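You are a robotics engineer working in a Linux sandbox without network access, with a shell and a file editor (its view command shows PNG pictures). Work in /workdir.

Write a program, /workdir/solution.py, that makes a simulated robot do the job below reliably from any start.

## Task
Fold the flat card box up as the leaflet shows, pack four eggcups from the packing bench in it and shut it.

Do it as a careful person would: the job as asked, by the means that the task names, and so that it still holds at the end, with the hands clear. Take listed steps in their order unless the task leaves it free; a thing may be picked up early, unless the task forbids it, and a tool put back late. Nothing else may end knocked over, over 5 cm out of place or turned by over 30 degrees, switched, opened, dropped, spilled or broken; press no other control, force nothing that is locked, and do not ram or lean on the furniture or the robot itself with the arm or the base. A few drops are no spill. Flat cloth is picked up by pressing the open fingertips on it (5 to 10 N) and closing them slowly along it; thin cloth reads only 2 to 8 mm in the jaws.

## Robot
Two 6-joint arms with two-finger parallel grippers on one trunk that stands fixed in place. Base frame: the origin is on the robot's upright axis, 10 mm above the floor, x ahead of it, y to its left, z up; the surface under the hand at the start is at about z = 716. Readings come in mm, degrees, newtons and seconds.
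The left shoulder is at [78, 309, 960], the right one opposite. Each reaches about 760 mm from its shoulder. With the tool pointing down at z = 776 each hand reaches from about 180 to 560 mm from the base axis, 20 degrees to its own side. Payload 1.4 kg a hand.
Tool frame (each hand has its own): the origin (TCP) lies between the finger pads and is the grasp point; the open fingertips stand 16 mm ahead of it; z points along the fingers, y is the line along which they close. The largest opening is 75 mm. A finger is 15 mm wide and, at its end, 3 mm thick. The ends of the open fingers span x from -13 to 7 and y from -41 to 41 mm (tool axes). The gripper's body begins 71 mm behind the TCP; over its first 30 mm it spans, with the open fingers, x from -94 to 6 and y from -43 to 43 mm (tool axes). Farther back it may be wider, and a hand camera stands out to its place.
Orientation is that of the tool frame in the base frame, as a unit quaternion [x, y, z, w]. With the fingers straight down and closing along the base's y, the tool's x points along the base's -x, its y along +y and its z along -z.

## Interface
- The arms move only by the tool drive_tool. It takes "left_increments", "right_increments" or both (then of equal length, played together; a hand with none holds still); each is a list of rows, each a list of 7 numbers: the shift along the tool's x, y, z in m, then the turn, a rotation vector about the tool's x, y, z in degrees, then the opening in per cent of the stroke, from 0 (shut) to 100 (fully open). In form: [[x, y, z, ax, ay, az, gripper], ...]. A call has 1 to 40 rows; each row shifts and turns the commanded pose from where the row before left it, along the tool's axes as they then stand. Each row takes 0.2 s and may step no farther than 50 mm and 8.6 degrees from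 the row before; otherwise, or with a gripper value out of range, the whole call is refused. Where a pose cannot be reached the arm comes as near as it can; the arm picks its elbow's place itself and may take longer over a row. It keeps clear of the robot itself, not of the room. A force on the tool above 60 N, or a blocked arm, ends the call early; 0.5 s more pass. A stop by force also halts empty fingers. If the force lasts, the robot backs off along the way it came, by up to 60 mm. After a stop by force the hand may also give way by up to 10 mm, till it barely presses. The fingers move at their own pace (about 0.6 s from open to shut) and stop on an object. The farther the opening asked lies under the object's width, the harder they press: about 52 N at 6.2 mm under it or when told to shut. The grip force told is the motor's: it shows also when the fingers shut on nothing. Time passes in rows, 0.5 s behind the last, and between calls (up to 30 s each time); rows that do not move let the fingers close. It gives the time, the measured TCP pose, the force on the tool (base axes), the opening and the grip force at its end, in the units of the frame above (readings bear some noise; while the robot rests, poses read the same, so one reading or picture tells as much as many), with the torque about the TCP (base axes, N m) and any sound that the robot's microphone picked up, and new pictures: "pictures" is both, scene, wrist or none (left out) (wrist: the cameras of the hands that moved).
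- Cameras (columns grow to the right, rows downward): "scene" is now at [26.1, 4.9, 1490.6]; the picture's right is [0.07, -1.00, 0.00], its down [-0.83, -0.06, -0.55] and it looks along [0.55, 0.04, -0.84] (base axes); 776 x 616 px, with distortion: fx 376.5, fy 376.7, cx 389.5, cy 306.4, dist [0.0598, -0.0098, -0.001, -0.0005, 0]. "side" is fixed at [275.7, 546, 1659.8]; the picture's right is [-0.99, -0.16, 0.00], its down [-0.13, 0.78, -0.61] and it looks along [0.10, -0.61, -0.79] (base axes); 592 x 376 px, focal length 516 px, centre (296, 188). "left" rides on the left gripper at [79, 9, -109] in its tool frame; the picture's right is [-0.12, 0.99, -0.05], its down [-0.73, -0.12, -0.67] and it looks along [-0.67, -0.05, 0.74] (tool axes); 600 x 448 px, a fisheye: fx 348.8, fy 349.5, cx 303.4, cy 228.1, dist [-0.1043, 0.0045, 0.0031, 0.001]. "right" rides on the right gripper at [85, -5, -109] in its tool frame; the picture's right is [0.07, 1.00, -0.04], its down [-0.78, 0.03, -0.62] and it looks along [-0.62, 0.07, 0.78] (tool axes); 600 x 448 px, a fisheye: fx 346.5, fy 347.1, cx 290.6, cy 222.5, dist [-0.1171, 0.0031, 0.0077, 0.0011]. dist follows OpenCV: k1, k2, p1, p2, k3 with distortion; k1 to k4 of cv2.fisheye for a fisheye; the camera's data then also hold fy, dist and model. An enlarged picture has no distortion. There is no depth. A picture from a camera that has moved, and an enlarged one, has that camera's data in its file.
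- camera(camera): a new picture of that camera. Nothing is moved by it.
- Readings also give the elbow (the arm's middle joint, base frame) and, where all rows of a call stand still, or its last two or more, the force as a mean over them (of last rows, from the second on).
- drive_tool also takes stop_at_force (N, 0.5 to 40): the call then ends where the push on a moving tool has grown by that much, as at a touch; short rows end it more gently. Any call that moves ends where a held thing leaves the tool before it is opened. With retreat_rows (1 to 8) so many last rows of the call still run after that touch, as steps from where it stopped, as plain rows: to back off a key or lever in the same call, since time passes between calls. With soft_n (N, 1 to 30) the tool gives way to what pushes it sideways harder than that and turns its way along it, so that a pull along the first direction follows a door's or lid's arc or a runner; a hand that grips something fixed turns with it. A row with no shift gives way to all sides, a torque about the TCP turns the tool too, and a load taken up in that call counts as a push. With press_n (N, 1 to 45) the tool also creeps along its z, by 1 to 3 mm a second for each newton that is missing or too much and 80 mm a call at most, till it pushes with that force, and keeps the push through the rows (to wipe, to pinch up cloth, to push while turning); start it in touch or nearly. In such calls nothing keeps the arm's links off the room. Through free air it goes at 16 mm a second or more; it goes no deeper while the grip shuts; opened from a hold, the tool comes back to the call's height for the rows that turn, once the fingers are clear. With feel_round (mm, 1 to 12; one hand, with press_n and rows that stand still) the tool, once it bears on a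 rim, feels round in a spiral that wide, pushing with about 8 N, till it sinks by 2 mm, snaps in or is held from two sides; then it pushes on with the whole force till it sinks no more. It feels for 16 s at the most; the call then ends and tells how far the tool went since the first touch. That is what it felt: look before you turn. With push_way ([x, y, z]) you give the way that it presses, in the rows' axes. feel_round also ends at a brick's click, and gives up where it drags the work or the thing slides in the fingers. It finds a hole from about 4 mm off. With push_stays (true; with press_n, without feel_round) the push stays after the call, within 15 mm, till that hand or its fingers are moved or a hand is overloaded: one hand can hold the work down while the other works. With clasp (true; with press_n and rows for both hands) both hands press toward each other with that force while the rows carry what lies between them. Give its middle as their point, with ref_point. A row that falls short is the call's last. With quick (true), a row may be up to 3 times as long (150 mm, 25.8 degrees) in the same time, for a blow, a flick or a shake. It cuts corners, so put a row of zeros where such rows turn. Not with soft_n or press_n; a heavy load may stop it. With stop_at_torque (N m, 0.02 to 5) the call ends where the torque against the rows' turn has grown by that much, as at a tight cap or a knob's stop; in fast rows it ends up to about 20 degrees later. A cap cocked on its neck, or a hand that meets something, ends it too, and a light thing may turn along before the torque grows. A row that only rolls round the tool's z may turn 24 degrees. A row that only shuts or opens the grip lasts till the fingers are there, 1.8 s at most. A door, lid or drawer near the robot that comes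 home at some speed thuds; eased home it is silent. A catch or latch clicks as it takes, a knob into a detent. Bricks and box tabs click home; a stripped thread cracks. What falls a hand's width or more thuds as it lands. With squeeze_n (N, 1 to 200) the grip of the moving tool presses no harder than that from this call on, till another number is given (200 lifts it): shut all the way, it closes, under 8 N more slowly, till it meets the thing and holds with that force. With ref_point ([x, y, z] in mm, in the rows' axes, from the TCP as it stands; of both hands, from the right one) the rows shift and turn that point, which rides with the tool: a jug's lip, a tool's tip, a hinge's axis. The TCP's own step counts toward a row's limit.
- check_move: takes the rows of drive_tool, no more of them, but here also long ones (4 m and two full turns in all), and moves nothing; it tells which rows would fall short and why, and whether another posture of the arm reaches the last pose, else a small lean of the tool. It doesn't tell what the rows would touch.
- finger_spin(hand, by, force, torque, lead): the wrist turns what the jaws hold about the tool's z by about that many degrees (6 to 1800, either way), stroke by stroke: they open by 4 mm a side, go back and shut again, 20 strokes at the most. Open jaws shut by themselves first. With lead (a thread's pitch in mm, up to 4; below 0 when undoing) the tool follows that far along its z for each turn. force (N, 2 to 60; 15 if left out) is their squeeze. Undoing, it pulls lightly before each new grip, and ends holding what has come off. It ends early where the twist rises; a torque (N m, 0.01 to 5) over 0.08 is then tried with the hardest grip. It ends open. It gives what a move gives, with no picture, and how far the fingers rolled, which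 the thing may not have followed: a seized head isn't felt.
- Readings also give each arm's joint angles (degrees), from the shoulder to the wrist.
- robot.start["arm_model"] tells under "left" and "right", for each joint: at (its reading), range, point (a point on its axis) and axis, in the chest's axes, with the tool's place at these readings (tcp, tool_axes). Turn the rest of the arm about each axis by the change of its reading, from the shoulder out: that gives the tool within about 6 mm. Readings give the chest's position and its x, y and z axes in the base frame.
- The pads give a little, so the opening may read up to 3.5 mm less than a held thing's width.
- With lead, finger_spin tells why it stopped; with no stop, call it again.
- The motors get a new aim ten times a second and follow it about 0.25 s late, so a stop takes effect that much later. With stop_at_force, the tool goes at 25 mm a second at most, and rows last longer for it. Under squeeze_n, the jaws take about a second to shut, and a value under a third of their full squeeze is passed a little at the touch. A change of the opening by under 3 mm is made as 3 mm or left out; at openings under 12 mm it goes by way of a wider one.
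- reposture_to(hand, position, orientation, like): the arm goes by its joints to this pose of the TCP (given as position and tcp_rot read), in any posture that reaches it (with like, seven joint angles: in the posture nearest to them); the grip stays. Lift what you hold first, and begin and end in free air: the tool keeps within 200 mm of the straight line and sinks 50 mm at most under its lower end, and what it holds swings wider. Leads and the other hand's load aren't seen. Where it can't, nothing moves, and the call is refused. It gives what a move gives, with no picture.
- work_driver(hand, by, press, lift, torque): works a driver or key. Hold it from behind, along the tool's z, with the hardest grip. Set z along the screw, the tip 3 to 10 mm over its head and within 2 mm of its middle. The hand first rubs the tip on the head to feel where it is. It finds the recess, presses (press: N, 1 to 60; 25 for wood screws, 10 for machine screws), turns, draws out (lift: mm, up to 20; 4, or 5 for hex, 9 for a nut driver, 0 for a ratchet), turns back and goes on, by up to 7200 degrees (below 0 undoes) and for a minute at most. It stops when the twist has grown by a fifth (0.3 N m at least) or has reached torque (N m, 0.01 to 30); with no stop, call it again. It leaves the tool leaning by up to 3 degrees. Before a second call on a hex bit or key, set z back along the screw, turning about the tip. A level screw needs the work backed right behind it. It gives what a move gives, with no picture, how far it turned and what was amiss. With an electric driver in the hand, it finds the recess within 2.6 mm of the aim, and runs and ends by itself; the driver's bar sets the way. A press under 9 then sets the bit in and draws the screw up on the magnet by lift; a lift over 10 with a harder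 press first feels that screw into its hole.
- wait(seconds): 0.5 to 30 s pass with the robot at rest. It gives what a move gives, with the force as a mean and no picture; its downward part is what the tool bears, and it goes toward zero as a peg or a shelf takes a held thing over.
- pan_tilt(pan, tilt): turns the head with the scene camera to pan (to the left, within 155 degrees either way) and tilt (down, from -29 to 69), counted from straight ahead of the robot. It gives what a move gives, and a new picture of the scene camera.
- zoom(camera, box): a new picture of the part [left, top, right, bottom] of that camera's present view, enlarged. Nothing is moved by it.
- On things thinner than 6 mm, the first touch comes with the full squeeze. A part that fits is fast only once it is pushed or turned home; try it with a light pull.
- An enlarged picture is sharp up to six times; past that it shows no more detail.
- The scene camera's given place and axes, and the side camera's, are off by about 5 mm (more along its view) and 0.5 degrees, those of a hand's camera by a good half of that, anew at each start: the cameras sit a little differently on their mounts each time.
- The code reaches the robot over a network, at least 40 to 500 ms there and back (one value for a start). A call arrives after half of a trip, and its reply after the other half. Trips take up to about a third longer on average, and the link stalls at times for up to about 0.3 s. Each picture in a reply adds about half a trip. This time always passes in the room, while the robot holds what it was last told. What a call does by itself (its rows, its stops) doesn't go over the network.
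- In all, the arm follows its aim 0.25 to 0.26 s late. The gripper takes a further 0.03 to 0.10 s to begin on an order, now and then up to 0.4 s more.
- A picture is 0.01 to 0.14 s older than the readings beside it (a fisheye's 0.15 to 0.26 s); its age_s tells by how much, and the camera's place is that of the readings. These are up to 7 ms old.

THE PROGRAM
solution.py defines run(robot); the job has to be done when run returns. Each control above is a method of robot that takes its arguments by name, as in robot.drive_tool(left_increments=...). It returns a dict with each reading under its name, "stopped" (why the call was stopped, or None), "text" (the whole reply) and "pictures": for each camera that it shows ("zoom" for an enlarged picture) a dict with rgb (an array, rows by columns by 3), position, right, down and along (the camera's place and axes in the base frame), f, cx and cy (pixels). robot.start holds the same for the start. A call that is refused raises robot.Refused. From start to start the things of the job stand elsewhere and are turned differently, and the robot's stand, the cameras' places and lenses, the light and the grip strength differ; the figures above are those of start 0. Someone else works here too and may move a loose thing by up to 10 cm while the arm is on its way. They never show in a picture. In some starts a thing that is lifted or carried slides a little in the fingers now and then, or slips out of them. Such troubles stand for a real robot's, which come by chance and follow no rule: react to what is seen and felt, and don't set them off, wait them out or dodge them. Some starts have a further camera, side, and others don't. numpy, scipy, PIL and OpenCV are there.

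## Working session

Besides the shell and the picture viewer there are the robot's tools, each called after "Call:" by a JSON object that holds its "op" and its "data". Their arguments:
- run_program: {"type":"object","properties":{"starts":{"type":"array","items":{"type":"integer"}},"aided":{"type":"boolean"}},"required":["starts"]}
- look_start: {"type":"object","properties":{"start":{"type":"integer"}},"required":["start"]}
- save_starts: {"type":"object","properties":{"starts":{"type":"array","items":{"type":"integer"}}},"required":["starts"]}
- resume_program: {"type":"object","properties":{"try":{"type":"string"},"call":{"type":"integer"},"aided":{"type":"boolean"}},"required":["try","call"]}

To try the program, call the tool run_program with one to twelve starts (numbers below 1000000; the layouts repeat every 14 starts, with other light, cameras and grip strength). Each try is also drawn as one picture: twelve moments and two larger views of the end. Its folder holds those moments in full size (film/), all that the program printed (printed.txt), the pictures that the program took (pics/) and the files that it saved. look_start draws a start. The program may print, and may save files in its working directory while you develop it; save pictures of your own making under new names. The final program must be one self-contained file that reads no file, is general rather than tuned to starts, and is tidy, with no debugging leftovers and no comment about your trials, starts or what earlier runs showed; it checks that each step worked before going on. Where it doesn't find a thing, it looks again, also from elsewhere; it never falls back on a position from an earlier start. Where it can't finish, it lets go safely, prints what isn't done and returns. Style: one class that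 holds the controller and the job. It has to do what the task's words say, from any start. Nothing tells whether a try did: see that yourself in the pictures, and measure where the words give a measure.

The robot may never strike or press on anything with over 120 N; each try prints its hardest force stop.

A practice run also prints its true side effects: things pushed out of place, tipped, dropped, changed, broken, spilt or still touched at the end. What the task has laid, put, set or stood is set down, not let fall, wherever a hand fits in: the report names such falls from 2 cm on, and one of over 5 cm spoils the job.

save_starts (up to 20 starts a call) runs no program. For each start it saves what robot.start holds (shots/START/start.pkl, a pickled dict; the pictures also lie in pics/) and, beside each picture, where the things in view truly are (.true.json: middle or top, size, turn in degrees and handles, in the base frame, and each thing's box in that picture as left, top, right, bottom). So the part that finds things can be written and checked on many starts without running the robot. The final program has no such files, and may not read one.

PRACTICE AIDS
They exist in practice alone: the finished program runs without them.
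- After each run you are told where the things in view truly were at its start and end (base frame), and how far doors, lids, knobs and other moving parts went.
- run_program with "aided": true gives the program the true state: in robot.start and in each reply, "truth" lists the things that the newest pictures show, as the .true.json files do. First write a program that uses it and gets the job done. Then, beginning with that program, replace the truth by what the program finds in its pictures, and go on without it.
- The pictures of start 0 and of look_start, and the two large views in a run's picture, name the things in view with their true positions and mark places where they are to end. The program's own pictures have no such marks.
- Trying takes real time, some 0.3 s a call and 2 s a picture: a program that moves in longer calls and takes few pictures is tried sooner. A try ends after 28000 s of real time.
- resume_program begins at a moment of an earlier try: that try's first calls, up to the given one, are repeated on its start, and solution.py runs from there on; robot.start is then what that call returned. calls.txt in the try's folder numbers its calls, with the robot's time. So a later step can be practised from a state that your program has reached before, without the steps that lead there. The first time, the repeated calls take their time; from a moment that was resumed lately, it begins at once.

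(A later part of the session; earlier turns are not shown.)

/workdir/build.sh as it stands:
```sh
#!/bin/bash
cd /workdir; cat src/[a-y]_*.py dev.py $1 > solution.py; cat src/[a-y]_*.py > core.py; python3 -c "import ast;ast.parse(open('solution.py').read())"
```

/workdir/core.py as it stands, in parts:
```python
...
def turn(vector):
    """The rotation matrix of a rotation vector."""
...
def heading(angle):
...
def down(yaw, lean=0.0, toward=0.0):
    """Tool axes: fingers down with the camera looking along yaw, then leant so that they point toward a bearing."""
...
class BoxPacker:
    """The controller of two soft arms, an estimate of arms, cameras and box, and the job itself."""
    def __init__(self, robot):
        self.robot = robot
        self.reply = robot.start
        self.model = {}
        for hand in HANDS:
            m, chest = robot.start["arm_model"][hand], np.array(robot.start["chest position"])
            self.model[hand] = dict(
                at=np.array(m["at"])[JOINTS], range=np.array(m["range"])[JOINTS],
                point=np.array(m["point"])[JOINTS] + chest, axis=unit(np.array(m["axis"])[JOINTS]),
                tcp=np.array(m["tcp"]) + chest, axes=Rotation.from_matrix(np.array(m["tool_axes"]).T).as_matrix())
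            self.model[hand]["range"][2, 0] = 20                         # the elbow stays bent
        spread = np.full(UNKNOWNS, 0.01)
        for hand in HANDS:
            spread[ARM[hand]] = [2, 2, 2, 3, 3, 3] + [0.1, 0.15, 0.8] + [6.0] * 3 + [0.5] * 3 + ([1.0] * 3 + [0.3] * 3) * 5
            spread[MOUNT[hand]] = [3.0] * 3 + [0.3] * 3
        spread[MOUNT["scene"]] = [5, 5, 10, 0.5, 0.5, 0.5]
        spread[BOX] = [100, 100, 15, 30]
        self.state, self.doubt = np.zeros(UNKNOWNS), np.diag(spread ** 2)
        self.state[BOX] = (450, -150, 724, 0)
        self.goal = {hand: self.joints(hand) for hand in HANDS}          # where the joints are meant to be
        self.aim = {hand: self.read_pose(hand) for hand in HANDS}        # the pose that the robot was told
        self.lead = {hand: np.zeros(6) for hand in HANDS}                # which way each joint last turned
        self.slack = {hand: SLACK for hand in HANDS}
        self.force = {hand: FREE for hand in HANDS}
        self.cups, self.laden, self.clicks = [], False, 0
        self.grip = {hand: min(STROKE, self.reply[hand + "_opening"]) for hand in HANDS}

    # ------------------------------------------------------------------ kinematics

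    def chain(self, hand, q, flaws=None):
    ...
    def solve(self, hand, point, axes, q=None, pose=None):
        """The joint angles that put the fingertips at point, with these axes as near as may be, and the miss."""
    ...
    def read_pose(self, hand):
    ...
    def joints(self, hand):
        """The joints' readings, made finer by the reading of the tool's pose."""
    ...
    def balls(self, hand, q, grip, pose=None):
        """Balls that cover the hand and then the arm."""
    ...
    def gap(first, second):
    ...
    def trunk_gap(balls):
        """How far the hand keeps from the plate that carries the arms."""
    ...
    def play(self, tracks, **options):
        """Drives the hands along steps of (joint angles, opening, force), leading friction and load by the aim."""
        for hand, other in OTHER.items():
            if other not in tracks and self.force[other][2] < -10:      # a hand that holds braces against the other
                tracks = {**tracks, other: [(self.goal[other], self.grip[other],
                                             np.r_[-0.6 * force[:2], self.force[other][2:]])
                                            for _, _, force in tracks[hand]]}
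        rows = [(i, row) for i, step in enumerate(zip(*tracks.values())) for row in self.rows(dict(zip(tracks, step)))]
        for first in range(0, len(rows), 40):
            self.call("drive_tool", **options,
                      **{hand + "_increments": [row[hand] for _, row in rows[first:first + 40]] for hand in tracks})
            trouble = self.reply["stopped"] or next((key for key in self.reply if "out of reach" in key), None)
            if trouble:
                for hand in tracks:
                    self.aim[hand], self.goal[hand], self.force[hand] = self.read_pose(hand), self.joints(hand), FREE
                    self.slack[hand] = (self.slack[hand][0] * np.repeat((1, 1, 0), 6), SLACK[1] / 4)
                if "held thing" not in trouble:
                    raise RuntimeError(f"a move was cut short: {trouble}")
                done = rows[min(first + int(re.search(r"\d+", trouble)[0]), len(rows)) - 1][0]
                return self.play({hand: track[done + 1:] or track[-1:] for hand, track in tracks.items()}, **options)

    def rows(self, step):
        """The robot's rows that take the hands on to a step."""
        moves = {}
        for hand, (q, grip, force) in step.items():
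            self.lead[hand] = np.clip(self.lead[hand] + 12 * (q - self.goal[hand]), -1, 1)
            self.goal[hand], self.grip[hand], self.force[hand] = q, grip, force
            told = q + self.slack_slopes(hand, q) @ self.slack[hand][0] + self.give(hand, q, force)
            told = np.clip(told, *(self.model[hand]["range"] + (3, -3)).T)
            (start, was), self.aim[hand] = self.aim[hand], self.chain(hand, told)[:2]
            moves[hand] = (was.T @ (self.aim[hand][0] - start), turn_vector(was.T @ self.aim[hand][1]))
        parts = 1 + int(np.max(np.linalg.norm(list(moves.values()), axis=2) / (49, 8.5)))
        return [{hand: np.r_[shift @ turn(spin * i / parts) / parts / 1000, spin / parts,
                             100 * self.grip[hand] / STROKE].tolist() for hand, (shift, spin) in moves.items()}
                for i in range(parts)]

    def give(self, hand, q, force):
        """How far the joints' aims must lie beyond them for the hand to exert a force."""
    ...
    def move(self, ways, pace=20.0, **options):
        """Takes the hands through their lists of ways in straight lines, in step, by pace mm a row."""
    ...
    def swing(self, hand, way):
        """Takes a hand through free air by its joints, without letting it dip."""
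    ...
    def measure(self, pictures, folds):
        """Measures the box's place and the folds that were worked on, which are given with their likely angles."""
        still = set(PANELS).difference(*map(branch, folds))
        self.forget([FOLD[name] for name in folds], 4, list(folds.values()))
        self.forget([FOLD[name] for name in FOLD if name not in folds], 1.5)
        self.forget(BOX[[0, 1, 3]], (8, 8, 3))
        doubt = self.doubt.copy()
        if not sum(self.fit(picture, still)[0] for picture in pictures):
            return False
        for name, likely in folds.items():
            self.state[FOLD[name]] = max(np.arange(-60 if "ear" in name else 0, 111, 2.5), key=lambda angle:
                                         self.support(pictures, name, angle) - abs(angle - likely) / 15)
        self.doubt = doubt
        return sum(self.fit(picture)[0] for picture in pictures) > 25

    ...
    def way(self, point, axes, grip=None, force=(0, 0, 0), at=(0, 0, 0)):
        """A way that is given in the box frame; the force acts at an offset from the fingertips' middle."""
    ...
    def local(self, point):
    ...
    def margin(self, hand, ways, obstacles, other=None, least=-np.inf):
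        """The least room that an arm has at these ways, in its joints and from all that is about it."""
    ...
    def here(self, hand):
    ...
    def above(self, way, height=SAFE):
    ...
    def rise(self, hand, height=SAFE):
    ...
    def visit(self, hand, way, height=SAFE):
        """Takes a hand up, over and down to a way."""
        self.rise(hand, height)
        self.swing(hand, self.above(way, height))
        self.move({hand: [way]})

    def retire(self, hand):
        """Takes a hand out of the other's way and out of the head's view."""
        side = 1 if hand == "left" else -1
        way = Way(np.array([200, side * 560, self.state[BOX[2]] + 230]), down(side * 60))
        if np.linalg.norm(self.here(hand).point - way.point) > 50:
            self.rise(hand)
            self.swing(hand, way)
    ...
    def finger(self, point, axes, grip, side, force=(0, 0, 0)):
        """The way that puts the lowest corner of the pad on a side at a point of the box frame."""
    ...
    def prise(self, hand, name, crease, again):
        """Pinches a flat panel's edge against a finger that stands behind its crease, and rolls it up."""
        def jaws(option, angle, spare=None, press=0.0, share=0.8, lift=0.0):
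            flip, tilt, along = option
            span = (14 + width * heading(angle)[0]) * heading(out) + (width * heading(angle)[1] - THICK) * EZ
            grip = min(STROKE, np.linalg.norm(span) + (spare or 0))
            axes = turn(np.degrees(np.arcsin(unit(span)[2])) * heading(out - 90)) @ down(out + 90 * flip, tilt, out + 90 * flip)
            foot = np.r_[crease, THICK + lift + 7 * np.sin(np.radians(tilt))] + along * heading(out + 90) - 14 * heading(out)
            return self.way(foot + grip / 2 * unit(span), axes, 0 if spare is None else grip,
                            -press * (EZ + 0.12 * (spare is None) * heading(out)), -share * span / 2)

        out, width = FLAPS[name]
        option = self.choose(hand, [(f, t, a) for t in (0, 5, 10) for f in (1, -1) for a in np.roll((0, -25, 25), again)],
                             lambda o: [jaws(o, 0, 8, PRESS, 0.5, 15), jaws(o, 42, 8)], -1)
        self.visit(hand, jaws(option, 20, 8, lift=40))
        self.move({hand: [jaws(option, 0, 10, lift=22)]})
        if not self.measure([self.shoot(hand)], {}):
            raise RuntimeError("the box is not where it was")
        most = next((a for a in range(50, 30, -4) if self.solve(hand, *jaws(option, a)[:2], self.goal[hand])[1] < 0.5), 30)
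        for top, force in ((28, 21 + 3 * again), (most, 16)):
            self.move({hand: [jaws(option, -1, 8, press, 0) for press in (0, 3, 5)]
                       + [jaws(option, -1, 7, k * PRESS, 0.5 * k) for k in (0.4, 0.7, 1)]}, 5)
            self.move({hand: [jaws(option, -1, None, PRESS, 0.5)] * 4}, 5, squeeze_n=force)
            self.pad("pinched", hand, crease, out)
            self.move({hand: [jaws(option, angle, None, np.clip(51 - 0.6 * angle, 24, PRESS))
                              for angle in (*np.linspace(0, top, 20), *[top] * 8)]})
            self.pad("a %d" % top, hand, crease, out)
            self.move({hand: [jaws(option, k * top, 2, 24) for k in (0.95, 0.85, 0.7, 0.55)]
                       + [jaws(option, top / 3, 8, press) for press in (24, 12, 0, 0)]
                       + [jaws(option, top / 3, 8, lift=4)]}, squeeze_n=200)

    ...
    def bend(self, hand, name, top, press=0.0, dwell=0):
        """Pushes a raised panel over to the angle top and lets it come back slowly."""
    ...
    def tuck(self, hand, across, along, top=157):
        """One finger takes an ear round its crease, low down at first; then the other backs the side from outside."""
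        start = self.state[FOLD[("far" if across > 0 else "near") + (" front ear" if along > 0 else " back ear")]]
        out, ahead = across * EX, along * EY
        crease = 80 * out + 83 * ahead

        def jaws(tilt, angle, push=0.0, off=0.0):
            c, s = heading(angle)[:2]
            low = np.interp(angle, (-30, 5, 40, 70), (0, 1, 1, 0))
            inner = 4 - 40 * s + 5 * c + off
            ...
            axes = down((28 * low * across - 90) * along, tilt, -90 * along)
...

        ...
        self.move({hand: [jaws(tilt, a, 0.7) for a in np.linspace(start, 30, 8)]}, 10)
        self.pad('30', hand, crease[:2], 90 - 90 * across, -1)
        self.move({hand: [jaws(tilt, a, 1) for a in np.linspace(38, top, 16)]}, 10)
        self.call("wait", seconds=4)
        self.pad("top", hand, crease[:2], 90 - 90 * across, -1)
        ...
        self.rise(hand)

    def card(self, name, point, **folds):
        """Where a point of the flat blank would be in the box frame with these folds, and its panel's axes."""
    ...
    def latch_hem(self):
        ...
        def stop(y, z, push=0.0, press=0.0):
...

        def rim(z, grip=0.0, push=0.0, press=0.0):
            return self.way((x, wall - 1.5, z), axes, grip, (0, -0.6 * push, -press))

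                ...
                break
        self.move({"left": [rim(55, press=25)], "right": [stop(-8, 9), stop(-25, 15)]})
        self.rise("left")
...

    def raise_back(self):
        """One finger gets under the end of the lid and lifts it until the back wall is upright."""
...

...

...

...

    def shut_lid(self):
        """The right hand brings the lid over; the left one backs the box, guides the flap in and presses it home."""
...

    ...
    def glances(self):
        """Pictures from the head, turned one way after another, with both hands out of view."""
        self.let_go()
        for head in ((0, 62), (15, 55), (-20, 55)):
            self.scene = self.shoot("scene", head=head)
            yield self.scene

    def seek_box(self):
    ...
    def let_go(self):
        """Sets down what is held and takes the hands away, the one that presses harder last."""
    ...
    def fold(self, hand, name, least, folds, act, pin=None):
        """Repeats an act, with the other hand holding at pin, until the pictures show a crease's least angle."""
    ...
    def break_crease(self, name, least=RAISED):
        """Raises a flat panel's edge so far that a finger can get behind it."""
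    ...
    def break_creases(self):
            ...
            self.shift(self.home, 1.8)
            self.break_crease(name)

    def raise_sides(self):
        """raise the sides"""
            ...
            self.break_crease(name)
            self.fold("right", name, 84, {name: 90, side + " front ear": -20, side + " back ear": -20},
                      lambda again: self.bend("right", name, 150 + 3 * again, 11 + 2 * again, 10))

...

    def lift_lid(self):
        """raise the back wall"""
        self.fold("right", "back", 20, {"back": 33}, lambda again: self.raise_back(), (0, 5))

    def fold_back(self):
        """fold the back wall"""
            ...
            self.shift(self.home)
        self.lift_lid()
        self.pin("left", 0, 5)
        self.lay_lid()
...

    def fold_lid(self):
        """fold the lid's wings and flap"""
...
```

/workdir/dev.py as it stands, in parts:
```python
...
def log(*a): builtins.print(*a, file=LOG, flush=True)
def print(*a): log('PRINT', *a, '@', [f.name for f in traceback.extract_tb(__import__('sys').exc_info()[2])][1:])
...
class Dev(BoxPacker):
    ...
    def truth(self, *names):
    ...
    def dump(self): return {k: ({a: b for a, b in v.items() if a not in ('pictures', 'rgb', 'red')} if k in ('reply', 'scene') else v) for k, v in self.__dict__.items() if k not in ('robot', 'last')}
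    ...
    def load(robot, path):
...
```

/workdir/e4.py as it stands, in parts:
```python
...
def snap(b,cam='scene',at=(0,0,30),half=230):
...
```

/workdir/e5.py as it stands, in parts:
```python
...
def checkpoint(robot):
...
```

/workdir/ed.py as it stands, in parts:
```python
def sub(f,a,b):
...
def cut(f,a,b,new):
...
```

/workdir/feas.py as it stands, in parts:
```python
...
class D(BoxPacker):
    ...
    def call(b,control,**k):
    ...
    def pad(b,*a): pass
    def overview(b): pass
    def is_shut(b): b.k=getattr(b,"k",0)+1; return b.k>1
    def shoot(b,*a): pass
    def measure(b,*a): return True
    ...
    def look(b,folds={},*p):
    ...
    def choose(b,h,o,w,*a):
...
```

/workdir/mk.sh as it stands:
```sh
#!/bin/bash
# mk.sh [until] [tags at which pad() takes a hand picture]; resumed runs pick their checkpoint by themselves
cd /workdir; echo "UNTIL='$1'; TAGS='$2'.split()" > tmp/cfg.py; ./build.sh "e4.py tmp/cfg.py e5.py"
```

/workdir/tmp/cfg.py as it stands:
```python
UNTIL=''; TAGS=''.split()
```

View /workdir/tmp/a.png

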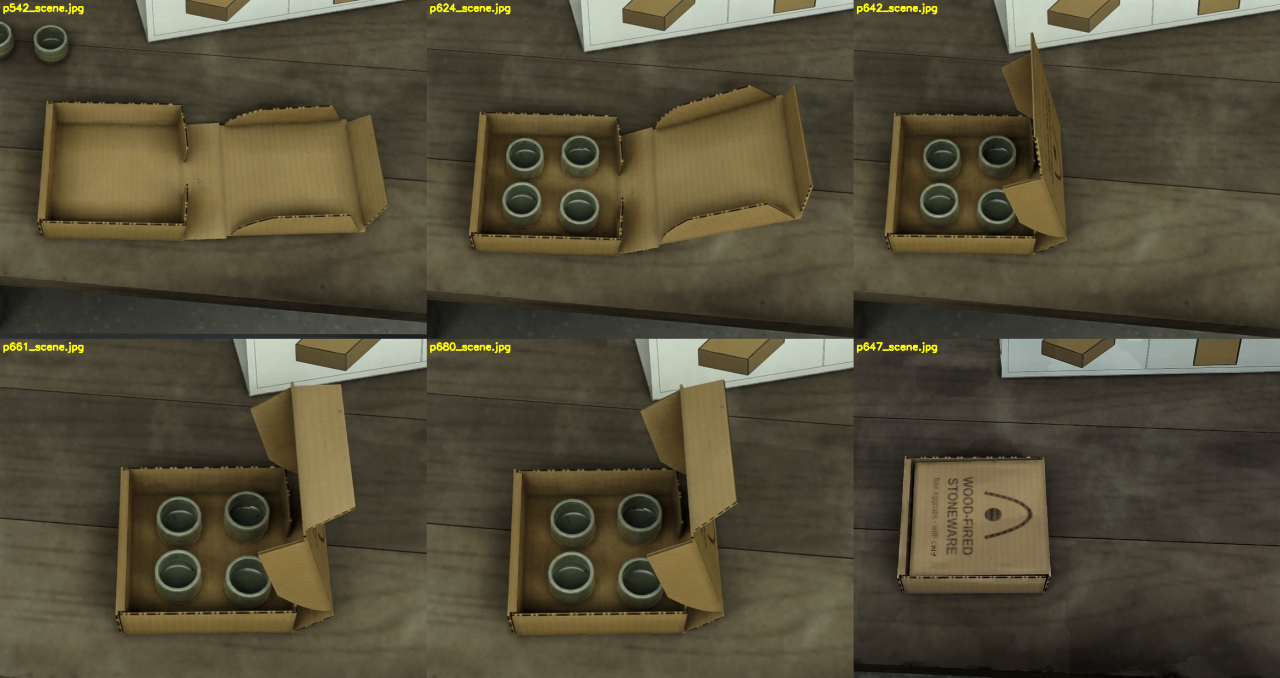

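```bash
cd /workdir && cat > g1.py <<'E'
import pickle
from core import *
np.set_printoptions(precision=0,suppress=True)
b=BoxPacker.__new__(BoxPacker); b.__dict__.update(pickle.load(open('runs/076_start143/ck_tuck_ears.pkl','rb')))
def aimed(h,w):
    q,m=b.solve(h,w.point,w.axes); return b.balls(h,q+b.give(h,q,w.force),0),q,m
wall=88
def G(lx,la,rx,ra,push,press):
    L,ql,ml=aimed('left',b.way((lx,wall,55),la,0,(0,-.6*push,-press))); R,qr,mr=aimed('right',b.way((rx,wall-7,9),ra,0,(0,push,0)))
    return b.gap(L,R),b.trunk_gap(R),ql,qr,ml+mr
print('old',[round(G(14,down(0,10,0),-35,down(-15,55,75),*f)[0]) for f in ((0,0),(5,34),(11,34),(6.6,36),(14,28),(14,34))])
for ra in ((-15,55,75),(165,55,75),(75,55,75),(75,45,75),(30,55,75)):
  for la in ((-90,10,0),(-90,25,0),(-90,0,0),(-70,10,0),(70,10,0),(80,10,-10),(-90,15,-90),(70,20,-20)):
    r=[G(25,down(*la),-35,down(*ra),*f) for f in ((0,0),(5,34),(10,34))]
    print(ra,la,[round(x[0]) for x in r],'trunk',round(r[0][1]),r[0][2][3:],r[0][3][3:],round(r[0][4],1))
E
./py g1.py
```

```text
old [32, -15, -28, -22, -23, -32]
(-15, 55, 75) (-90, 10, 0) [4, -26, -42] trunk 75 [ 35.  94. -53.] [-42.  60.  67.] 0.0
(-15, 55, 75) (-90, 25, 0) [-2, -2, -16] trunk 75 [ 14. 104. -51.] [-42.  60.  67.] 0.0
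(-15, 55, 75) (-90, 0, 0) [8, -31, -43] trunk 75 [ 50.  87. -55.] [-42.  60.  67.] 0.0
(-15, 55, 75) (-70, 10, 0) [9, -30, -34] trunk 75 [ 37.  93. -35.] [-42.  60.  67.] 0.0
(-15, 55, 75) (70, 10, 0) [25, 8, -15] trunk 75 [30. 92. 96.] [-42.  60.  67.] 0.0
(-15, 55, 75) (80, 10, -10) [23, 6, -7] trunk 75 [ 28.  90. 105.] [-42.  60.  67.] 0.0
(-15, 55, 75) (-90, 15, -90) [30, -24, -27] trunk 75 [ 37.  74. -60.] [-42.  60.  67.] 0.0
(-15, 55, 75) (70, 20, -20) [41, 8, -6] trunk 75 [11. 89. 94.] [-42.  60.  67.] 0.0
(165, 55, 75) (-90, 10, 0) [27, -35, -36] trunk 80 [ 35.  94. -53.] [ -57.   69. -104.] 0.0
(165, 55, 75) (-90, 25, 0) [5, -34, -50] trunk 80 [ 14. 104. -51.] [ -57.   69. -104.] 0.0
(165, 55, 75) (-90, 0, 0) [33, -24, -16] trunk 80 [ 50.  87. -55.] [ -57.   69. -104.] 0.0
(165, 55, 75) (-70, 10, 0) [35, -30, -32] trunk 80 [ 37.  93. -35.] [ -57.   69. -104.] 0.0
(165, 55, 75) (70, 10, 0) [27, -34, -43] trunk 80 [30. 92. 96.] [ -57.   69. -104.] 0.0
(165, 55, 75) (80, 10, -10) [39, -31, -34] trunk 80 [ 28.  90. 105.] [ -57.   69. -104.] 0.0
(165, 55, 75) (-90, 15, -90) [56, -31, -27] trunk 80 [ 37.  74. -60.] [ -57.   69. -104.] 0.0
(165, 55, 75) (70, 20, -20) [26, -36, -27] trunk 80 [11. 89. 94.] [ -57.   69. -104.] 0.0
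(75, 55, 75) (-90, 10, 0) [-30, -38, -40] trunk 138 [ 35.  94. -53.] [-41.  66. -17.] 0.0
(75, 55, 75) (-90, 25, 0) [-37, -34, -42] trunk 138 [ 14. 104. -51.] [-41.  66. -17.] 0.0
(75, 55, 75) (-90, 0, 0) [-22, -35, -30] trunk 138 [ 50.  87. -55.] [-41.  66. -17.] 0.0
(75, 55, 75) (-70, 10, 0) [-23, -49, -43] trunk 138 [ 37.  93. -35.] [-41.  66. -17.] 0.0
(75, 55, 75) (70, 10, 0) [-4, -25, -26] trunk 138 [30. 92. 96.] [-41.  66. -17.] 0.0
(75, 55, 75) (80, 10, -10) [-1, -33, -22] trunk 138 [ 28.  90. 105.] [-41.  66. -17.] 0.0
(75, 55, 75) (-90, 15, -90) [-3, -30, -28] trunk 138 [ 37.  74. -60.] [-41.  66. -17.] 0.0
(75, 55, 75) (70, 20, -20) [8, 16, -5] trunk 138 [11. 89. 94.] [-41.  66. -17.] 0.0
(75, 45, 75) (-90, 10, 0) [-28, -45, -51] trunk 141 [ 35.  94. -53.] [-21.  71. -20.] 0.0
(75, 45, 75) (-90, 25, 0) [-43, -56, -59] trunk 141 [ 14. 104. -51.] [-21.  71. -20.] 0.0
(75, 45, 75) (-90, 0, 0) [-25, -38, -28] trunk 141 [ 50.  87. -55.] [-21.  71. -20.] 0.0
(75, 45, 75) (-70, 10, 0) [-34, -48, -44] trunk 141 [ 37.  93. -35.] [-21.  71. -20.] 0.0
(75, 45, 75) (70, 10, 0) [-15, -17, -32] trunk 141 [30. 92. 96.] [-21.  71. -20.] 0.0
(75, 45, 75) (80, 10, -10) [-14, -23, -29] trunk 141 [ 28.  90. 105.] [-21.  71. -20.] 0.0
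(75, 45, 75) (-90, 15, -90) [-18, -40, -37] trunk 141 [ 37.  74. -60.] [-21.  71. -20.] 0.0
(75, 45, 75) (70, 20, -20) [-18, 0, -32] trunk 141 [11. 89. 94.] [-21.  71. -20.] 0.0
(30, 55, 75) (-90, 10, 0) [-33, -40, -44] trunk 87 [ 35.  94. -53.] [-39.  62.  25.] 0.0
(30, 55, 75) (-90, 25, 0) [-31, -16, -25] trunk 87 [ 14. 104. -51.] [-39.  62.  25.] 0.0
(30, 55, 75) (-90, 0, 0) [-21, -46, -41] trunk 87 [ 50.  87. -55.] [-39.  62.  25.] 0.0
(30, 55, 75) (-70, 10, 0) [-23, -38, -48] trunk 87 [ 37.  93. -35.] [-39.  62.  25.] 0.0
(30, 55, 75) (70, 10, 0) [5, -8, -27] trunk 87 [30. 92. 96.] [-39.  62.  25.] 0.0
(30, 55, 75) (80, 10, -10) [2, -15, -15] trunk 87 [ 28.  90. 105.] [-39.  62.  25.] 0.0
(30, 55, 75) (-90, 15, -90) [-6, -28, -44] trunk 87 [ 37.  74. -60.] [-39.  62.  25.] 0.0
(30, 55, 75) (70, 20, -20) [20, 31, 15] trunk 87 [11. 89. 94.] [-39.  62.  25.] 0.0
```

```bash
cd /workdir && cat ed.py && cat > tmp/p.py <<'E'
from ed import *
A,C,D,E,F=('src/%s.py'%n for n in ('a_base','c_move','d_see','e_act','f_job'))
cut(C,'''                for hand in tracks:
                    self.aim[hand], self.goal[hand]''','''                if "held thing" not in trouble''','''                for hand in sorted(tracks, key=lambda hand: -self.force[hand][2]):
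                    self.settle(hand)
''')
sub(C,'''    def rows(self, step):''','''    def settle(self, hand):
        """Tells a hand to be where it is, so that it bears no load and its aim is known."""
        self.aim[hand], self.goal[hand], self.force[hand] = self.read_pose(hand), self.joints(hand), FREE
        with suppress(self.robot.Refused):
            self.call("reposture_to", hand=hand, position=self.reply[hand + "_position"],
                      orientation=self.reply[hand + "_tcp_rot"], like=self.reply[hand + "_joint angles"])

    def rows(self, step):''')
cut(A,'''        self.goal = {hand: self.joints''','''        self.lead =''','''        self.goal, self.aim, self.force = {}, {}, {}                     # the joints' goal, the pose told, the load
''')
sub(A,'''        self.force = {hand: FREE for hand in HANDS}
''','')
sub(A,'''self.reply[hand + "_opening"]) for hand in HANDS}
''','''self.reply[hand + "_opening"]) for hand in HANDS}
        for hand in HANDS:
            self.settle(hand)
''')
sub(D,'abs(angle - likely) / 15)','min(2, abs(angle - likely) / 15))')
sub(E,'''        self.move({hand: [way]})

    def retire''','''        self.move({hand: [way]})
        self.check_arrival(hand)

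    def check_arrival(self, hand):
        if np.linalg.norm(self.tip(hand)[0] - self.here(hand).point) > 22:
            raise RuntimeError(f"the {hand} hand is held up")

    def retire''')
# prise
sub(E,'''"""Pinches a flat panel's edge against''','''"""Pinches a panel's edge against''')
sub(E,'span = (14 + width','span = (back + width')
sub(E,'heading(out + 90) - 14 * heading(out)','heading(out + 90) - back * heading(out)')
sub(E,'''        out, width = FLAPS[name]
        option = self.choose(hand, [(f, t, a)''','''        (out, width), flat = FLAPS[name], self.state[FOLD[name]] < RAISED
        width *= heading(self.state[FOLD[name]])[0]
        back = 14 if flat else 67 - width
        option = self.choose(hand, [(f, t, a)''')
sub(E,'jaws(option, 0, 10, lift=22)','jaws(option, 0, 10, lift=22 if flat else 42)')
cut(E,'''        most = next(''','''            self.move({hand: [jaws(option, -1, 8, press, 0)''','''        most = next((angle for angle in range(50 if flat else 70, 30, -4)
                     if self.margin(hand, [jaws(option, angle, 0, 24)], np.zeros((1, 4))) > -8), 30)
        for top, force in ((28, 21 + 3 * again), (most, 16)) if flat else ((most, 8),):
''')
sub(E,'*[top] * 8)]})','*[top] * (8 if flat else 40))]})')
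# tuck
sub(E,'''        start = self.state[FOLD[("far" if across > 0 else "near") + (" front ear" if along > 0 else " back ear")]]
        out, ahead''','''        ear = ("far" if across > 0 else "near") + (" front ear" if along > 0 else " back ear")
        start, out, ahead''')
sub(E,'= across * EX, along * EY','= min(-40, self.state[FOLD[ear]]), across * EX, along * EY')
sub(E,'''        self.pad('30', hand, crease[:2], 90 - 90 * across, -1)
''','''        self.pad('30', hand, crease[:2], 90 - 90 * across, -1)
        self.check_arrival(hand)
''')
# latch
cut(E,'''        def rim(z, grip=0.0''','''        self.move({"left": [rim(55, press=25)]''','''        def rim(z, push=0.0, press=0.0):
            return self.way((22, wall - 3, z), down(70, 15, -20), 0, (0, -0.6 * push, -press))

        self.rise("right", 20)
        wall = self.local(self.tip("left")[0])[1]
        self.move({"right": [stop(-30, 22), stop(-8, 18), stop(-7, 17, 3)]}, 12)
        self.move({"right": [stop(-7, 6, push, press) for push, press in ((3, 2), (2.5, 5), (2, 9.5), (1.5, 9.5))]}, 6)
        self.pad("stop", "right", (0, 86.5), 90, 1)
        self.pad("left", "left", (0, 86.5), 90, -1)
        wall, jaws = self.local(self.tip("left")[0])[1], Way(*self.tip("left"), 26)
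        self.move({"left": [jaws] * 4 + [self.above(jaws, 65)]}, squeeze_n=200)
        self.move({"left": [rim(75)]})
        self.move({"left": [rim(58), rim(57, press=10), rim(55, press=16)]}, 4)
        self.pad("10", "left", (0, 86.5), 90, -1)
        for push in (5, 8, 11):
            steps = [(push * k, press) for k, press in ((0.7, 16), (1, 16), (1, 16), (1, 22), (1, 28), (1, 34), (0.6, 36))]
            self.move({"left": [rim(55, *step) for step in steps], "right": [stop(-7, 10, push) for push, _ in steps]})
            self.pad("push %d" % push, "right", (0, 86.5), 90, 1)
            self.pad("40", "left", (0, 86.5), 90, -1)
            if self.clicks:
                break
''')
# back
cut(E,'''    def raise_back(self):''','''    def shut_lid''','''    def swing_back(self, end):
        """The jaws take the lid by its flap, pull the back wall up by it and let it down to the angle end."""
        flap = self.state[FOLD["flap"]]

        def jaws(tilt, back, grip, pull=0.0, depth=22):
            point, _ = self.card("flap", (0, depth - 339, -grip / 12), back=back, lid=0)
            return self.finger(np.maximum(point, (0, -400, 3)), turn(min(50, 90 - flap - back) * EX) @ down(0, tilt, 0),
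                               grip, -EY, pull * turn(-back * EX) @ (0, -1, 0.15))

        start, top = self.state[FOLD["back"]] + 0.8 * self.state[FOLD["lid"]], min(90, 130 - flap)
        level = max(start, 40 - flap)
        tilt = self.choose("right", (10, 20, 30), lambda t: [jaws(t, start, 50, depth=-30), jaws(t, top, 0)], 3)
        self.visit("right", jaws(tilt, start, 50, depth=-30))
        self.move({"right": [jaws(tilt, start, 50, depth=12), jaws(tilt, level, 30)] + [jaws(tilt, level, 0)] * 5}, 8)
        self.pad("held", "right", (0, -86.5), -90, 1)
        self.move({"right": [jaws(tilt, back, 0, 3) for back in np.linspace(level, top, 16)]}, 12)
        self.pad("up", "right", (0, -86.5), -90, 1)
        if self.reply["right_opening"] < 1:
            raise RuntimeError("the flap is not in the jaws")
        self.call("wait", seconds=8 if end else 1)
        self.move({"right": [jaws(tilt, back, 0, 2) for back in np.linspace(top, end, 12)]}, 15)
        self.pad("rest", "right", (0, -86.5), -90, 1)
        self.move({"right": [jaws(tilt, end + 4, grip) for grip in (0, 0, 30, 50, 50)] + [jaws(tilt, end + 4, 50, depth=-30)]}, 10)

''')
cut(F,'''    def lift_lid(self):''','''    def fold_back''','''    def lift_lid(self):
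        """raise the lid"""
        self.fold("right", "back", 20, {"back": 30}, lambda again: self.swing_back(30), (0, 5))

''')
cut(F,'''        self.lift_lid()
        self.pin("left", 0, 5)''','''    def fold_lid''','''        self.break_crease("flap")
        self.pin("left", 0, 5)
        self.swing_back(0)
        self.retire("right")
        self.look({"back": 7})

''')
sub(F,'''            self.let_go()
            if not self.measure([self.overview(), *pictures], folds):
                self.seek_box()''','''            self.let_go()
            folds = {"back": self.state[FOLD["back"]], **folds}
            if not self.measure([self.overview(), *pictures], folds):
                self.seek_box()''')
sub(F,'''lambda again: self.bend("right", name, 150 + 3 * again, 11 + 2 * again, 10))''','''lambda again: self.bend("right", name, 150 + 3 * again, press + 2 * again, 10))''')
sub(F,'''            self.break_crease(name)
            self.fold("right", name, 84''','''            self.break_crease(name)
            press = 8 if 55 < self.state[FOLD[name]] < 75 else 11
            self.fold("right", name, 84''')
E
cp -r src tmp/src_076; ./py tmp/p.py && ./mk.sh && cat feas.py | head -50; cat e4.py e5.py e7.py; for d in runs/076*; do echo -n "$(basename $d): "; sed -n '/checkpoint break_creases/,/checkpoint raise_sides/p' $d/log.txt | tr -s ' ' | sed '/^ \. /s/ T\[.*//' | grep -oE "[NF]S=[0-9]+[.(][0-9]+|bent u [-0-9]+|Fz -[0-9]{1,2}" | grep -v "Fz -[0-4]$" | tr '\n' ' '; echo; done
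```

```text
def sub(f,a,b):
    s=open(f).read(); assert a in s,(f,a); open(f,'w').write(s.replace(a,b))
def cut(f,a,b,new):
    s=open(f).read(); i=s.index(a); j=s.index(b,i); open(f,'w').write(s[:i]+new+s[j:])
"""dry feasibility of the folding steps at work poses"""
import os,sys,pickle,numpy as np,traceback
os.chdir('/workdir/tmp/dry'); open('log.txt','w').close(); sys.path.insert(0,'/workdir')
import solution as S
from solution import *
from builtins import print
start=pickle.load(open('/workdir/shots/4/start.pkl','rb'))
V=os.environ.get("V")
class R: start=start
S.print=lambda *a: D.out.append(a) or print("PRINT",*a)
class D(BoxPacker):
    out=[]; foot=[]
    def call(b,control,**k):
        r=dict(start,stopped=None,text='heard: click')
        for h in HANDS:
            t,A=b.chain(h,b.goal[h])[:2]; r[h+'_position']=t; r[h+'_tcp_rot']=Rotation.from_matrix(A).as_quat(); r[h+'_joint angles']=np.insert(b.goal[h],2,0); r[h+'_opening']=b.grip[h]
        b.reply=r; b.clicks+=1; return r
    def posture(b,h): return b.goal[h]
    def pad(b,*a): pass
    def overview(b): pass
    def is_shut(b): b.k=getattr(b,"k",0)+1; return b.k>1
    def shoot(b,*a): pass
    def measure(b,*a): return True
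    def seek_cups(b):
        for h in HANDS: b.retire(h)
    def clear_cups(b): pass
    def look(b,folds={},*p):
        for n,v in folds.items(): b.state[FOLD[n]]=v
        return 100
    def choose(b,h,o,w,*a):
        o=BoxPacker.choose(b,h,o,w,*a); m=b.margin(h,w(o),b.obstacles(),*a[1:])
        if V and a[1:] and a[1] is not None: b.out.append("H%d/%d/%d"%o)
        if m<2: b.out.append('%s:%.0f%s'%(traceback.extract_stack()[-2].name[:7],m,'' if m<-50 else 'jebxta'[b.rooms.argmin()]))
        return o
    def play(b,tracks,**o):
        n=len(next(iter(tracks.values()))); g=tg=99
        for k in list(range(0,n,3))+[n-1]:
            B=[b.balls(h,*(tracks[h][k][:2] if h in tracks else (b.goal[h],b.grip[h]))) for h in HANDS]
            g=min(g,b.gap(*B)); tg=min(tg,*map(b.trunk_gap,B))
            for p in np.vstack(B):
                d=p[2]-b.state[BOX[2]]-42
                if d<p[3]: b.foot.append((*b.local(p[:3])[:2],np.sqrt(p[3]**2-max(d,0)**2)))
        if g<8 or tg<8: b.out.append('%s:G%.0f/T%.0f'%([f.name for f in traceback.extract_stack() if f.name not in('play','move','visit','swing','rise','both')][-1][:7],g,tg))
        d=max(np.abs(b.levers(h,q)@f/STIFFNESS).max() for h in tracks for q,_,f in tracks[h])
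        if d>30: b.out.append('%s:D%.0f'%([f.name for f in traceback.extract_stack() if f.name not in('play','move','visit','swing','rise','both')][-1][:7],d))
        d=min(b.trunk_gap(b.balls(h,q+b.give(h,q,f),g)) for h in tracks for q,g,f in tracks[h])
        if d<28: b.out.append('%s:AIM%.0f'%([f.name for f in traceback.extract_stack() if f.name not in('play','move','visit','swing','rise','both')][-1][:7],d))
        BoxPacker.play(b,tracks,**o)
def go(x,y,th,steps=('fetch_blank','break_creases','raise_sides','tuck_ears','fold_front','fold_back','fold_lid','lift_lid','shut')):
    b=D(R); b.out=[]; b.state[BOX]=(x,y,722,th); b.home=np.array([x,y,th]); b.edges=[(heading(7),float(os.environ.get("E",200)))]
def W(b,x,y,z,yaw,lean=0,toward=0,g=None,F=(0,0,0),at=(0,0,0)):
    th=b.state[BOX[3]]
    return Way(b.spot(x,y,z),down(yaw+th,lean,toward+th),g,np.r_[turn(th*EZ)@np.array(F,float),turn(th*EZ)@np.cross(at,F)])
def snap(b,cam='scene',at=(0,0,30),half=230):
    if not hasattr(b,'sc'): b.sc={k:v for k,v in b.shoot('scene').items() if k!='rgb'}
    u=b.pixels(b.sc,b.spot(*at)); h=half*b.sc['f']/np.linalg.norm(b.spot(*at)-b.sc['position'])
    return b.shoot('scene',[u[0]-h,u[1]-h*.79,u[0]+h,u[1]+h*.79])
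def side(b,at=(0,0,30),half=130):
    P=b.robot.start['pictures']['side'] if 'side' in b.robot.start.get('pictures',{}) else pickle.load(open('/workdir/shots/4/start.pkl','rb'))['pictures']['side']
    v=np.array([P['right'],P['down'],P['along']])@(b.spot(*at)-P['position']); u=project(P,v); h=half*P['f']/v[2]; box=[int(x) for x in (u[0]-h,u[1]-h*.63,u[0]+h,u[1]+h*.63)]
    r=b.call('camera',camera='side')['pictures']['side'] if box is None else b.call('zoom',camera='side',box=box)['pictures']['zoom']
    cv2.imwrite('p%03d_side.jpg'%b.ncall,r['rgb'][...,::-1])
def truebox(b):
    T=b.T; M={'near side':(-81.5,0),'far side':(81.5,0),'front':(0,86.5),'back':(0,-86.5)}
    ks=[k for k in M if k in b.fresh]
    A=np.array([M[k] for k in ks]+[(0,0)]);B=np.array([T[k]['pivot'][:2] for k in ks]+[T['']['centre'][:2]])
    a=A-A.mean(0);c=B-B.mean(0); th=np.degrees(np.arctan2(np.sum(a[:,0]*c[:,1]-a[:,1]*c[:,0]),np.sum(a*c))) if len(ks)>1 else T['']['yaw']%360-180
    return np.r_[B.mean(0)-turn(th*EZ)[:2,:2]@A.mean(0),th]
def sync(b): b.state[BOX[[0,1,3]]]=truebox(b)+(3,2,0)
def look(b):
    for n in CREASES:
        if n in b.T: b.state[FOLD[n]]=b.T[n]['now']
    b.forget(BOX[[0,1,3]],(6,6,2)); BoxPacker.fit(b,b.overview())
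def folds(b):
    for n in CREASES:
        if n in b.T: b.state[FOLD[n]]=b.T[n]['now']
STEPS=('get_ready','fetch_blank','gauge_arms','break_creases','raise_sides','tuck_ears','fold_front','fold_back','fold_lid','lift_lid','pack','shut')
def checkpoint(robot):
    import glob
    def far(f):
        r=pickle.load(open(f,'rb'))['reply']
        return abs(r['t']-robot.start['t'])/5+sum(np.abs(np.subtract(r[h+'_position'],robot.start[h+'_position'])).sum() for h in HANDS)
    F=[f for f in sorted(glob.glob('/workdir/runs/*/ck_*.pkl'))[::-1] if f.split('/ck_')[1][:-4] in STEPS]; f=min(F,key=far)
    assert far(f)<40,(f,far(f),F[:3],len(F),{k:v for k,v in robot.start.items() if k=='t' or 'position' in k})
    return f
def main(robot):
    t=time.time(); FROM=checkpoint(robot) if robot.start['t']>5 else None
    b=Dev.load(robot,FROM) if FROM else Dev(robot); S=STEPS[STEPS.index(FROM.split('/ck_')[1][:-4])+1:] if FROM else STEPS
    if FROM: log('from',FROM[14:])
    b.tags=TAGS; b.watch=('front','rim','inner') if TAGS else ()
    for s in S:
        if not b.attempt(getattr(b,s)): log('GAVE UP',s); return
        b.save(s)
        if s=='get_ready': log('   edges',[(round(bearing(n)),round(d)) for n,d in b.edges],'home',b.home)
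        if s==UNTIL: break
def main(robot):
    b=Dev.load(robot,checkpoint(robot)); pad=b.pad; b.tags=('L',); b.watch=('back','lid','flap')
    for stop in (99,):
        n=[0]
        def p(tag,*a):
            pad(tag,*a); n[0]+=tag=='L'
            if n[0]==stop: raise RuntimeError('abort')
        b.pad=p; D=b.dump; b.dump=lambda: {k:v for k,v in Dev.dump(b).items() if k not in ('pad','dump')}
        try: b.shut_lid()
        except RuntimeError as e: log(e)
        r=b.is_shut(); b.swing('left',b.way((0,230,230),down(-90),75)); b.shoot('left'); log('RESULT',r,b.truth('back','lid','flap')); b.retire('left')
076_start140: FS=66.2 NS=28.6 bent u -22 Fz -10 FS=84(84 bent u -30 Fz -12 FS=94(95 bent u -35 Fz -13 NS=95(94 FS=95.1 NS=93.8 
076_start141: FS=23.9 NS=61.8 bent u -29 Fz -13 FS=87(88 bent u -36 Fz -12 NS=94(93 FS=87.5 NS=93.1 
076_start142: FS=23.3 NS=69.1 bent u -29 Fz -12 FS=87(87 bent u -36 Fz -12 NS=95(94 FS=86.9 NS=94.1 
076_start143: FS=22.5 NS=65.8 bent u -28 Fz -12 FS=86(87 bent u -35 Fz -14 NS=91(89 FS=87.2 NS=89.1 
076_start144: FS=57.4 NS=23.2 bent u -22 Fz -10 FS=83(84 bent u -36 Fz -11 FS=95(96 Fz -5 bent u -38 Fz -13 NS=95(94 FS=95.6 NS=93.6 
076_start145: 
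076_start146: FS=22.3 NS=65.1 bent u -30 Fz -12 FS=87(88 bent u -34 Fz -13 NS=95(93 FS=87.5 NS=93.2 
```

```bash
cd /workdir && cat >> ed.py <<'E'
A,B,C,D,E,F=('/workdir/src/%s.py'%n for n in ('a_base','b_kin','c_move','d_see','e_act','f_job'))
E
cat > tmp/p.py <<'E'
from ed import *
sub(F,'''            press = 8 if 55 < self.state[FOLD[name]] < 75 else 11
''','')
sub(F,'press + 2 * again','11 + 2 * again')
sub(F,'ear": -20','ear": -28')
sub(E,'pull=0.0, depth=22):','pull=0.0, depth=25):')
sub(E,'-grip / 12)','-grip / 2)')
sub(E,'jaws(tilt, start, 50, depth=12), jaws(tilt, level, 30)','jaws(tilt, start, 50, depth=28), jaws(tilt, level, 26)')
E
./py tmp/p.py; ./mk.sh; sed -n '50,70p' feas.py; sed -i 's/^class R: start=start/class R: start=start; Refused=KeyError/; s/^    def posture(b,h): return b.goal\[h\]/&\n    def settle(b,h): b.aim[h],b.goal[h],b.force[h]=b.read_pose(h),b.joints(h),FREE/; s/r\[h+._opening.\]=b.grip\[h\]/r[h+"_opening"]=max(2,b.grip[h])/' feas.py; ./py feas.py 398,-5,0 370,-5,0 | sed 's/[a-z_]*:AIM[-0-9]* *//g'; cat a19.py | head -20
```

```text
    b=D(R); b.out=[]; b.state[BOX]=(x,y,722,th); b.home=np.array([x,y,th]); b.edges=[(heading(7),float(os.environ.get("E",200)))]
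    for h in HANDS: b.retire(h)
    for s in steps:
        try: getattr(b,s)()
        except RuntimeError as e: b.out.append('FAIL '+s+' '+str(e)[4:9]); b.force={h:FREE for h in HANDS}
    print(x,y,th,*b.out,flush=True); return b
if __name__=='__main__':
    for a in sys.argv[1:]: b=go(*map(float,a.split(',')))
    np.save('foot.npy',np.array(D.foot))
398.0 -5.0 0.0 prise:-1t 
370.0 -5.0 0.0 prise:-4t prise:-4t 
from feas import *
L=[(380,-240,-17,220,-7),(502,-292,-2,319,7),(516,-275,17,286,7),(494,-183,25,298,5),(351,-161,-9,223,0),(358,-174,32,239,5),(439,-276,22,256,-5),(410,-264,2,229,2),(409,-245,-27,217,-5),(366,-256,3,250,0),(518,-193,-33,256,1),(537,-54,-19,268,-1),(460,-295,-1,263,0),(487,-184,10,358,5)]
for i,(x,y,th,e,a) in list(enumerate(L))[int(sys.argv[1])::2]:
    b=D(R); b.out=[]; b.state[BOX]=(x,y,722,th); b.home=np.array([398,-5,0]); b.edges=[(heading(a),e)]
    for h in HANDS: b.retire(h)
    try: b.fetch_blank()
    except RuntimeError as e: b.out.append('FAIL '+str(e)[4:])
    print(i,*b.out)
```

```bash
cd /workdir && sed -i "s/^    def pad(b,\*a): pass/    def pad(b,t,*a):\n        if t[:2]=='a ' and os.environ.get('M'): b.out.append(t[2:])/" feas.py; (M=1 ./py a19.py 0 & M=1 ./py a19.py 1; wait) | sed 's/[a-z_]*:AIM[-0-9]* *//g' | sort -n; cat > e7.py <<'E'
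def main(robot):
    b=Dev.load(robot,checkpoint(robot)); pad=b.pad; b.watch=('back','lid','flap')
    def p(tag,*a):
        if tag=='L': b.shoot('left'); snap(b,at=(0,20,60),half=190)
        pad(tag,*a)
    b.pad=p; b.dump=lambda: {k:v for k,v in Dev.dump(b).items() if k not in ('pad','dump')}
    b.is_shut()
    try: b.shut_lid()
    except RuntimeError as e: log(e)
    r=b.is_shut(); b.swing('left',b.way((0,230,230),down(-90),75)); b.shoot('left'); log('RESULT',r,b.truth('back','lid','flap')); b.retire('left')
E
./build.sh "e4.py tmp/cfg.py e5.py e7.py"
```

```text
0 28 50 70
1 28 46 50
2 prise:2j 28 42 prise:1j 42
3 prise:-0j 28 42 46
4 28 50 70
5 28 50 70
6 28 50 62
7 28 50 70
8 28 50 70
9 28 50 70
10 28 46 54
11 28 42 prise:0j 42
12 28 50 58
13 28 46 50
```

Call:
{"op": "resume_program", "data": {"try": "076_start146", "call": 623, "aided": true}}

```text
start 146: the program ran to its end; ended at 1639 s after 37 calls; force stops 0; side effects: none; picture: runs/079_start146/film.png
truly, at the start (base frame, mm): flat card box middle [439.0, -276.0, 720.0], turned -158.0 degrees; eggcup middle [508.0, -35.0, 735.0], turned 118.0 degrees; flat card box inside top [439.0, -278.0, 722.0], turned -158.0 degrees; eggcup middle [390.0, 91.0, 735.0], turned 72.0 degrees; eggcup middle [507.0, 83.0, 735.0], turned -160.0 degrees; eggcup middle [368.0, -44.0, 735.0], turned -20.0 degrees; flat card box right front ear middle [297.0, -213.0, 720.0], turned to -0.0 degrees (shut 90.0, open 0.0); flat card box front wall middle [396.0, -172.0, 720.0], turned to -0.0 degrees (shut 90.0, open 0.0); flat card box wall top middle [385.0, -146.0, 720.0], turned to -0.0 degrees (shut 90.0, open 0.0); flat card box inner wall middle [374.0, -119.0, 720.0], turned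 to -0.0 degrees (shut 90.0, open 0.0); flat card box right side middle [339.0, -317.0, 720.0], turned to -0.0 degrees (shut 90.0, open 0.0); paperweight middle [355.0, 709.0, 765.0], turned -6.0 degrees; flat card box left front ear middle [495.0, -131.0, 720.0], turned to -0.0 degrees (shut 90.0, open 0.0); flat card box left side middle [538.0, -235.0, 720.0], turned to -0.0 degrees (shut 90.0, open 0.0); folded green t-shirt middle [309.0, 727.0, 748.0]; folded green t-shirt middle [315.0, 721.0, 728.0]
truly, at the end (base frame, mm): flat card box middle [393.0, 12.0, 720.0], turned 180.0 degrees; eggcup middle [427.0, 39.0, 738.0], turned -172.0 degrees; flat card box inside top [393.0, 10.0, 722.0], turned 180.0 degrees; eggcup middle [357.0, -29.0, 738.0], turned -134.0 degrees; eggcup middle [433.0, -31.0, 738.0], turned 103.0 degrees; eggcup middle [365.0, 40.0, 738.0], turned 38.0 degrees; paperweight middle [355.0, 709.0, 765.0], turned -6.0 degrees; folded green t-shirt middle [309.0, 727.0, 748.0]; folded green t-shirt middle [315.0, 721.0, 728.0]
truly, parts that move: flat card box right front ear turns from 90 (shut) to 0 (open) degrees: -0 at the start, -69.6 to 145.9 on the way, 89.6 at the end; flat card box front wall turns from 90 (shut) to 0 (open) degrees: -0 at the start, -0.1 to 90.6 on the way, 89.4 at the end; flat card box wall top turns from 90 (shut) to 0 (open) degrees: -0 at the start, -0.5 to 87.7 on the way, 86.1 at the end; flat card box inner wall turns from 90 (shut) to 0 (open) degrees: -0 at the start, -0 to 124.9 on the way, 93 at the end; flat card box right side turns from 90 (shut) to 0 (open) degrees: -0 at the start, -0 to 158.2 on the way, 89.6 at the end; flat card box left front ear turns from 90 (shut) to 0 (open) degrees: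 -0 at the start, -31.1 to 144.7 on the way, 89.6 at the end; flat card box left side turns from 90 (shut) to 0 (open) degrees: -0 at the start, -0 to 147.6 on the way, 89.6 at the end; flat card box right back ear turns from 90 (shut) to 0 (open) degrees: 0 at the start, -69.6 to 147.4 on the way, 89.4 at the end
```

```bash
cd /workdir && grep -E " [RL] u|RESULT" runs/079*/log.txt | tr -s ' ' | cut -c1-150; D=runs/079_start146; ./py mont.py tmp/a.png 3 0.8 $D/p*_left.jpg; ./py - <<'E'
import cv2
a=cv2.imread('tmp/a.png'); cv2.imwrite('tmp/a.png',a[:a.shape[0]*2//3])
E
```

```text
 . 630 R u 118.2 v -3 z 11.1 Fu 1.3 Fv -0.1 Fz 0.5 g 27.5 0 T[392 -1 720 -1 t0] back=33.1 lid=-0.2 flap=60.1
 . 633 L u 4.8 v 5 z 41.0 Fu -0.5 Fv -0.2 Fz -0.7 g 0.0 41 T[392 -1 720 -1 t0] back=33.0 lid=-0.2 flap=60.1
 . 634 R u -4.4 v -5 z 33.0 Fu 0.9 Fv 0.0 Fz -1.7 g 74.9 0 T[392 1 720 -1 t0] back=90.5 lid=55.3 flap=60.1
 . 636 L u 2.6 v 6 z 40.3 Fu 0.2 Fv -0.1 Fz 0.8 g 0.0 41 T[392 1 720 -1 t0] back=90.5 lid=55.3 flap=60.1
 . 638 R u -7.8 v -5 z 36.6 Fu -1.7 Fv 0.1 Fz -3.6 g 74.9 0 T[392 7 720 -1 t0] back=90.5 lid=50.0 flap=98.6
 . 640 L u -20.3 v 5 z 66.7 Fu -2.6 Fv 0.1 Fz 0.5 g 0.0 41 T[392 7 720 -1 t0] back=90.5 lid=50.0 flap=98.6
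 . 641 R u -10.1 v -5 z 34.3 Fu -2.8 Fv -0.1 Fz -12.8 g 71.4 2 T[392 8 720 -1 t0] back=90.5 lid=63.1 flap=116.7
 . 643 L u -20.1 v 6 z 62.8 Fu -2.6 Fv -0.1 Fz 2.0 g 0.0 42 T[392 8 720 -1 t0] back=90.5 lid=63.1 flap=116.7
 . 644 R u -13.8 v -3 z 34.6 Fu -3.4 Fv 0.7 Fz -17.3 g 57.9 8 T[393 12 720 -1 t0] back=85.9 lid=76.3 flap=113.1
 . 646 L u -11.0 v 5 z 58.6 Fu -2.2 Fv 0.1 Fz 2.1 g 0.0 41 T[393 12 720 -1 t0] back=85.9 lid=76.3 flap=113.1
 . 647 R u -15.6 v -3 z 27.6 Fu 0.1 Fv 0.6 Fz -5.3 g 55.4 2 T[393 14 720 -1 t0] back=88.8 lid=84.2 flap=57.5
 . 649 L u 7.9 v 9 z 71.3 Fu -0.9 Fv -0.2 Fz 0.0 g 0.0 42 T[393 14 720 -1 t0] back=88.8 lid=85.2 flap=52.7
 . 650 R u -14.6 v -3 z 22.5 Fu 0.9 Fv 0.1 Fz -1.8 g 55.0 0 T[393 14 720 -1 t0] back=88.2 lid=92.6 flap=-47.4
 . 652 L u -29.7 v 5 z 54.4 Fu -1.1 Fv -0.7 Fz -12.6 g 0.0 41 T[393 14 720 -1 t0] back=88.0 lid=93.5 flap=-57.0
RESULT False T[393 12 720 0 t0] back=87.6? lid=75.1? flap=-4.3
```

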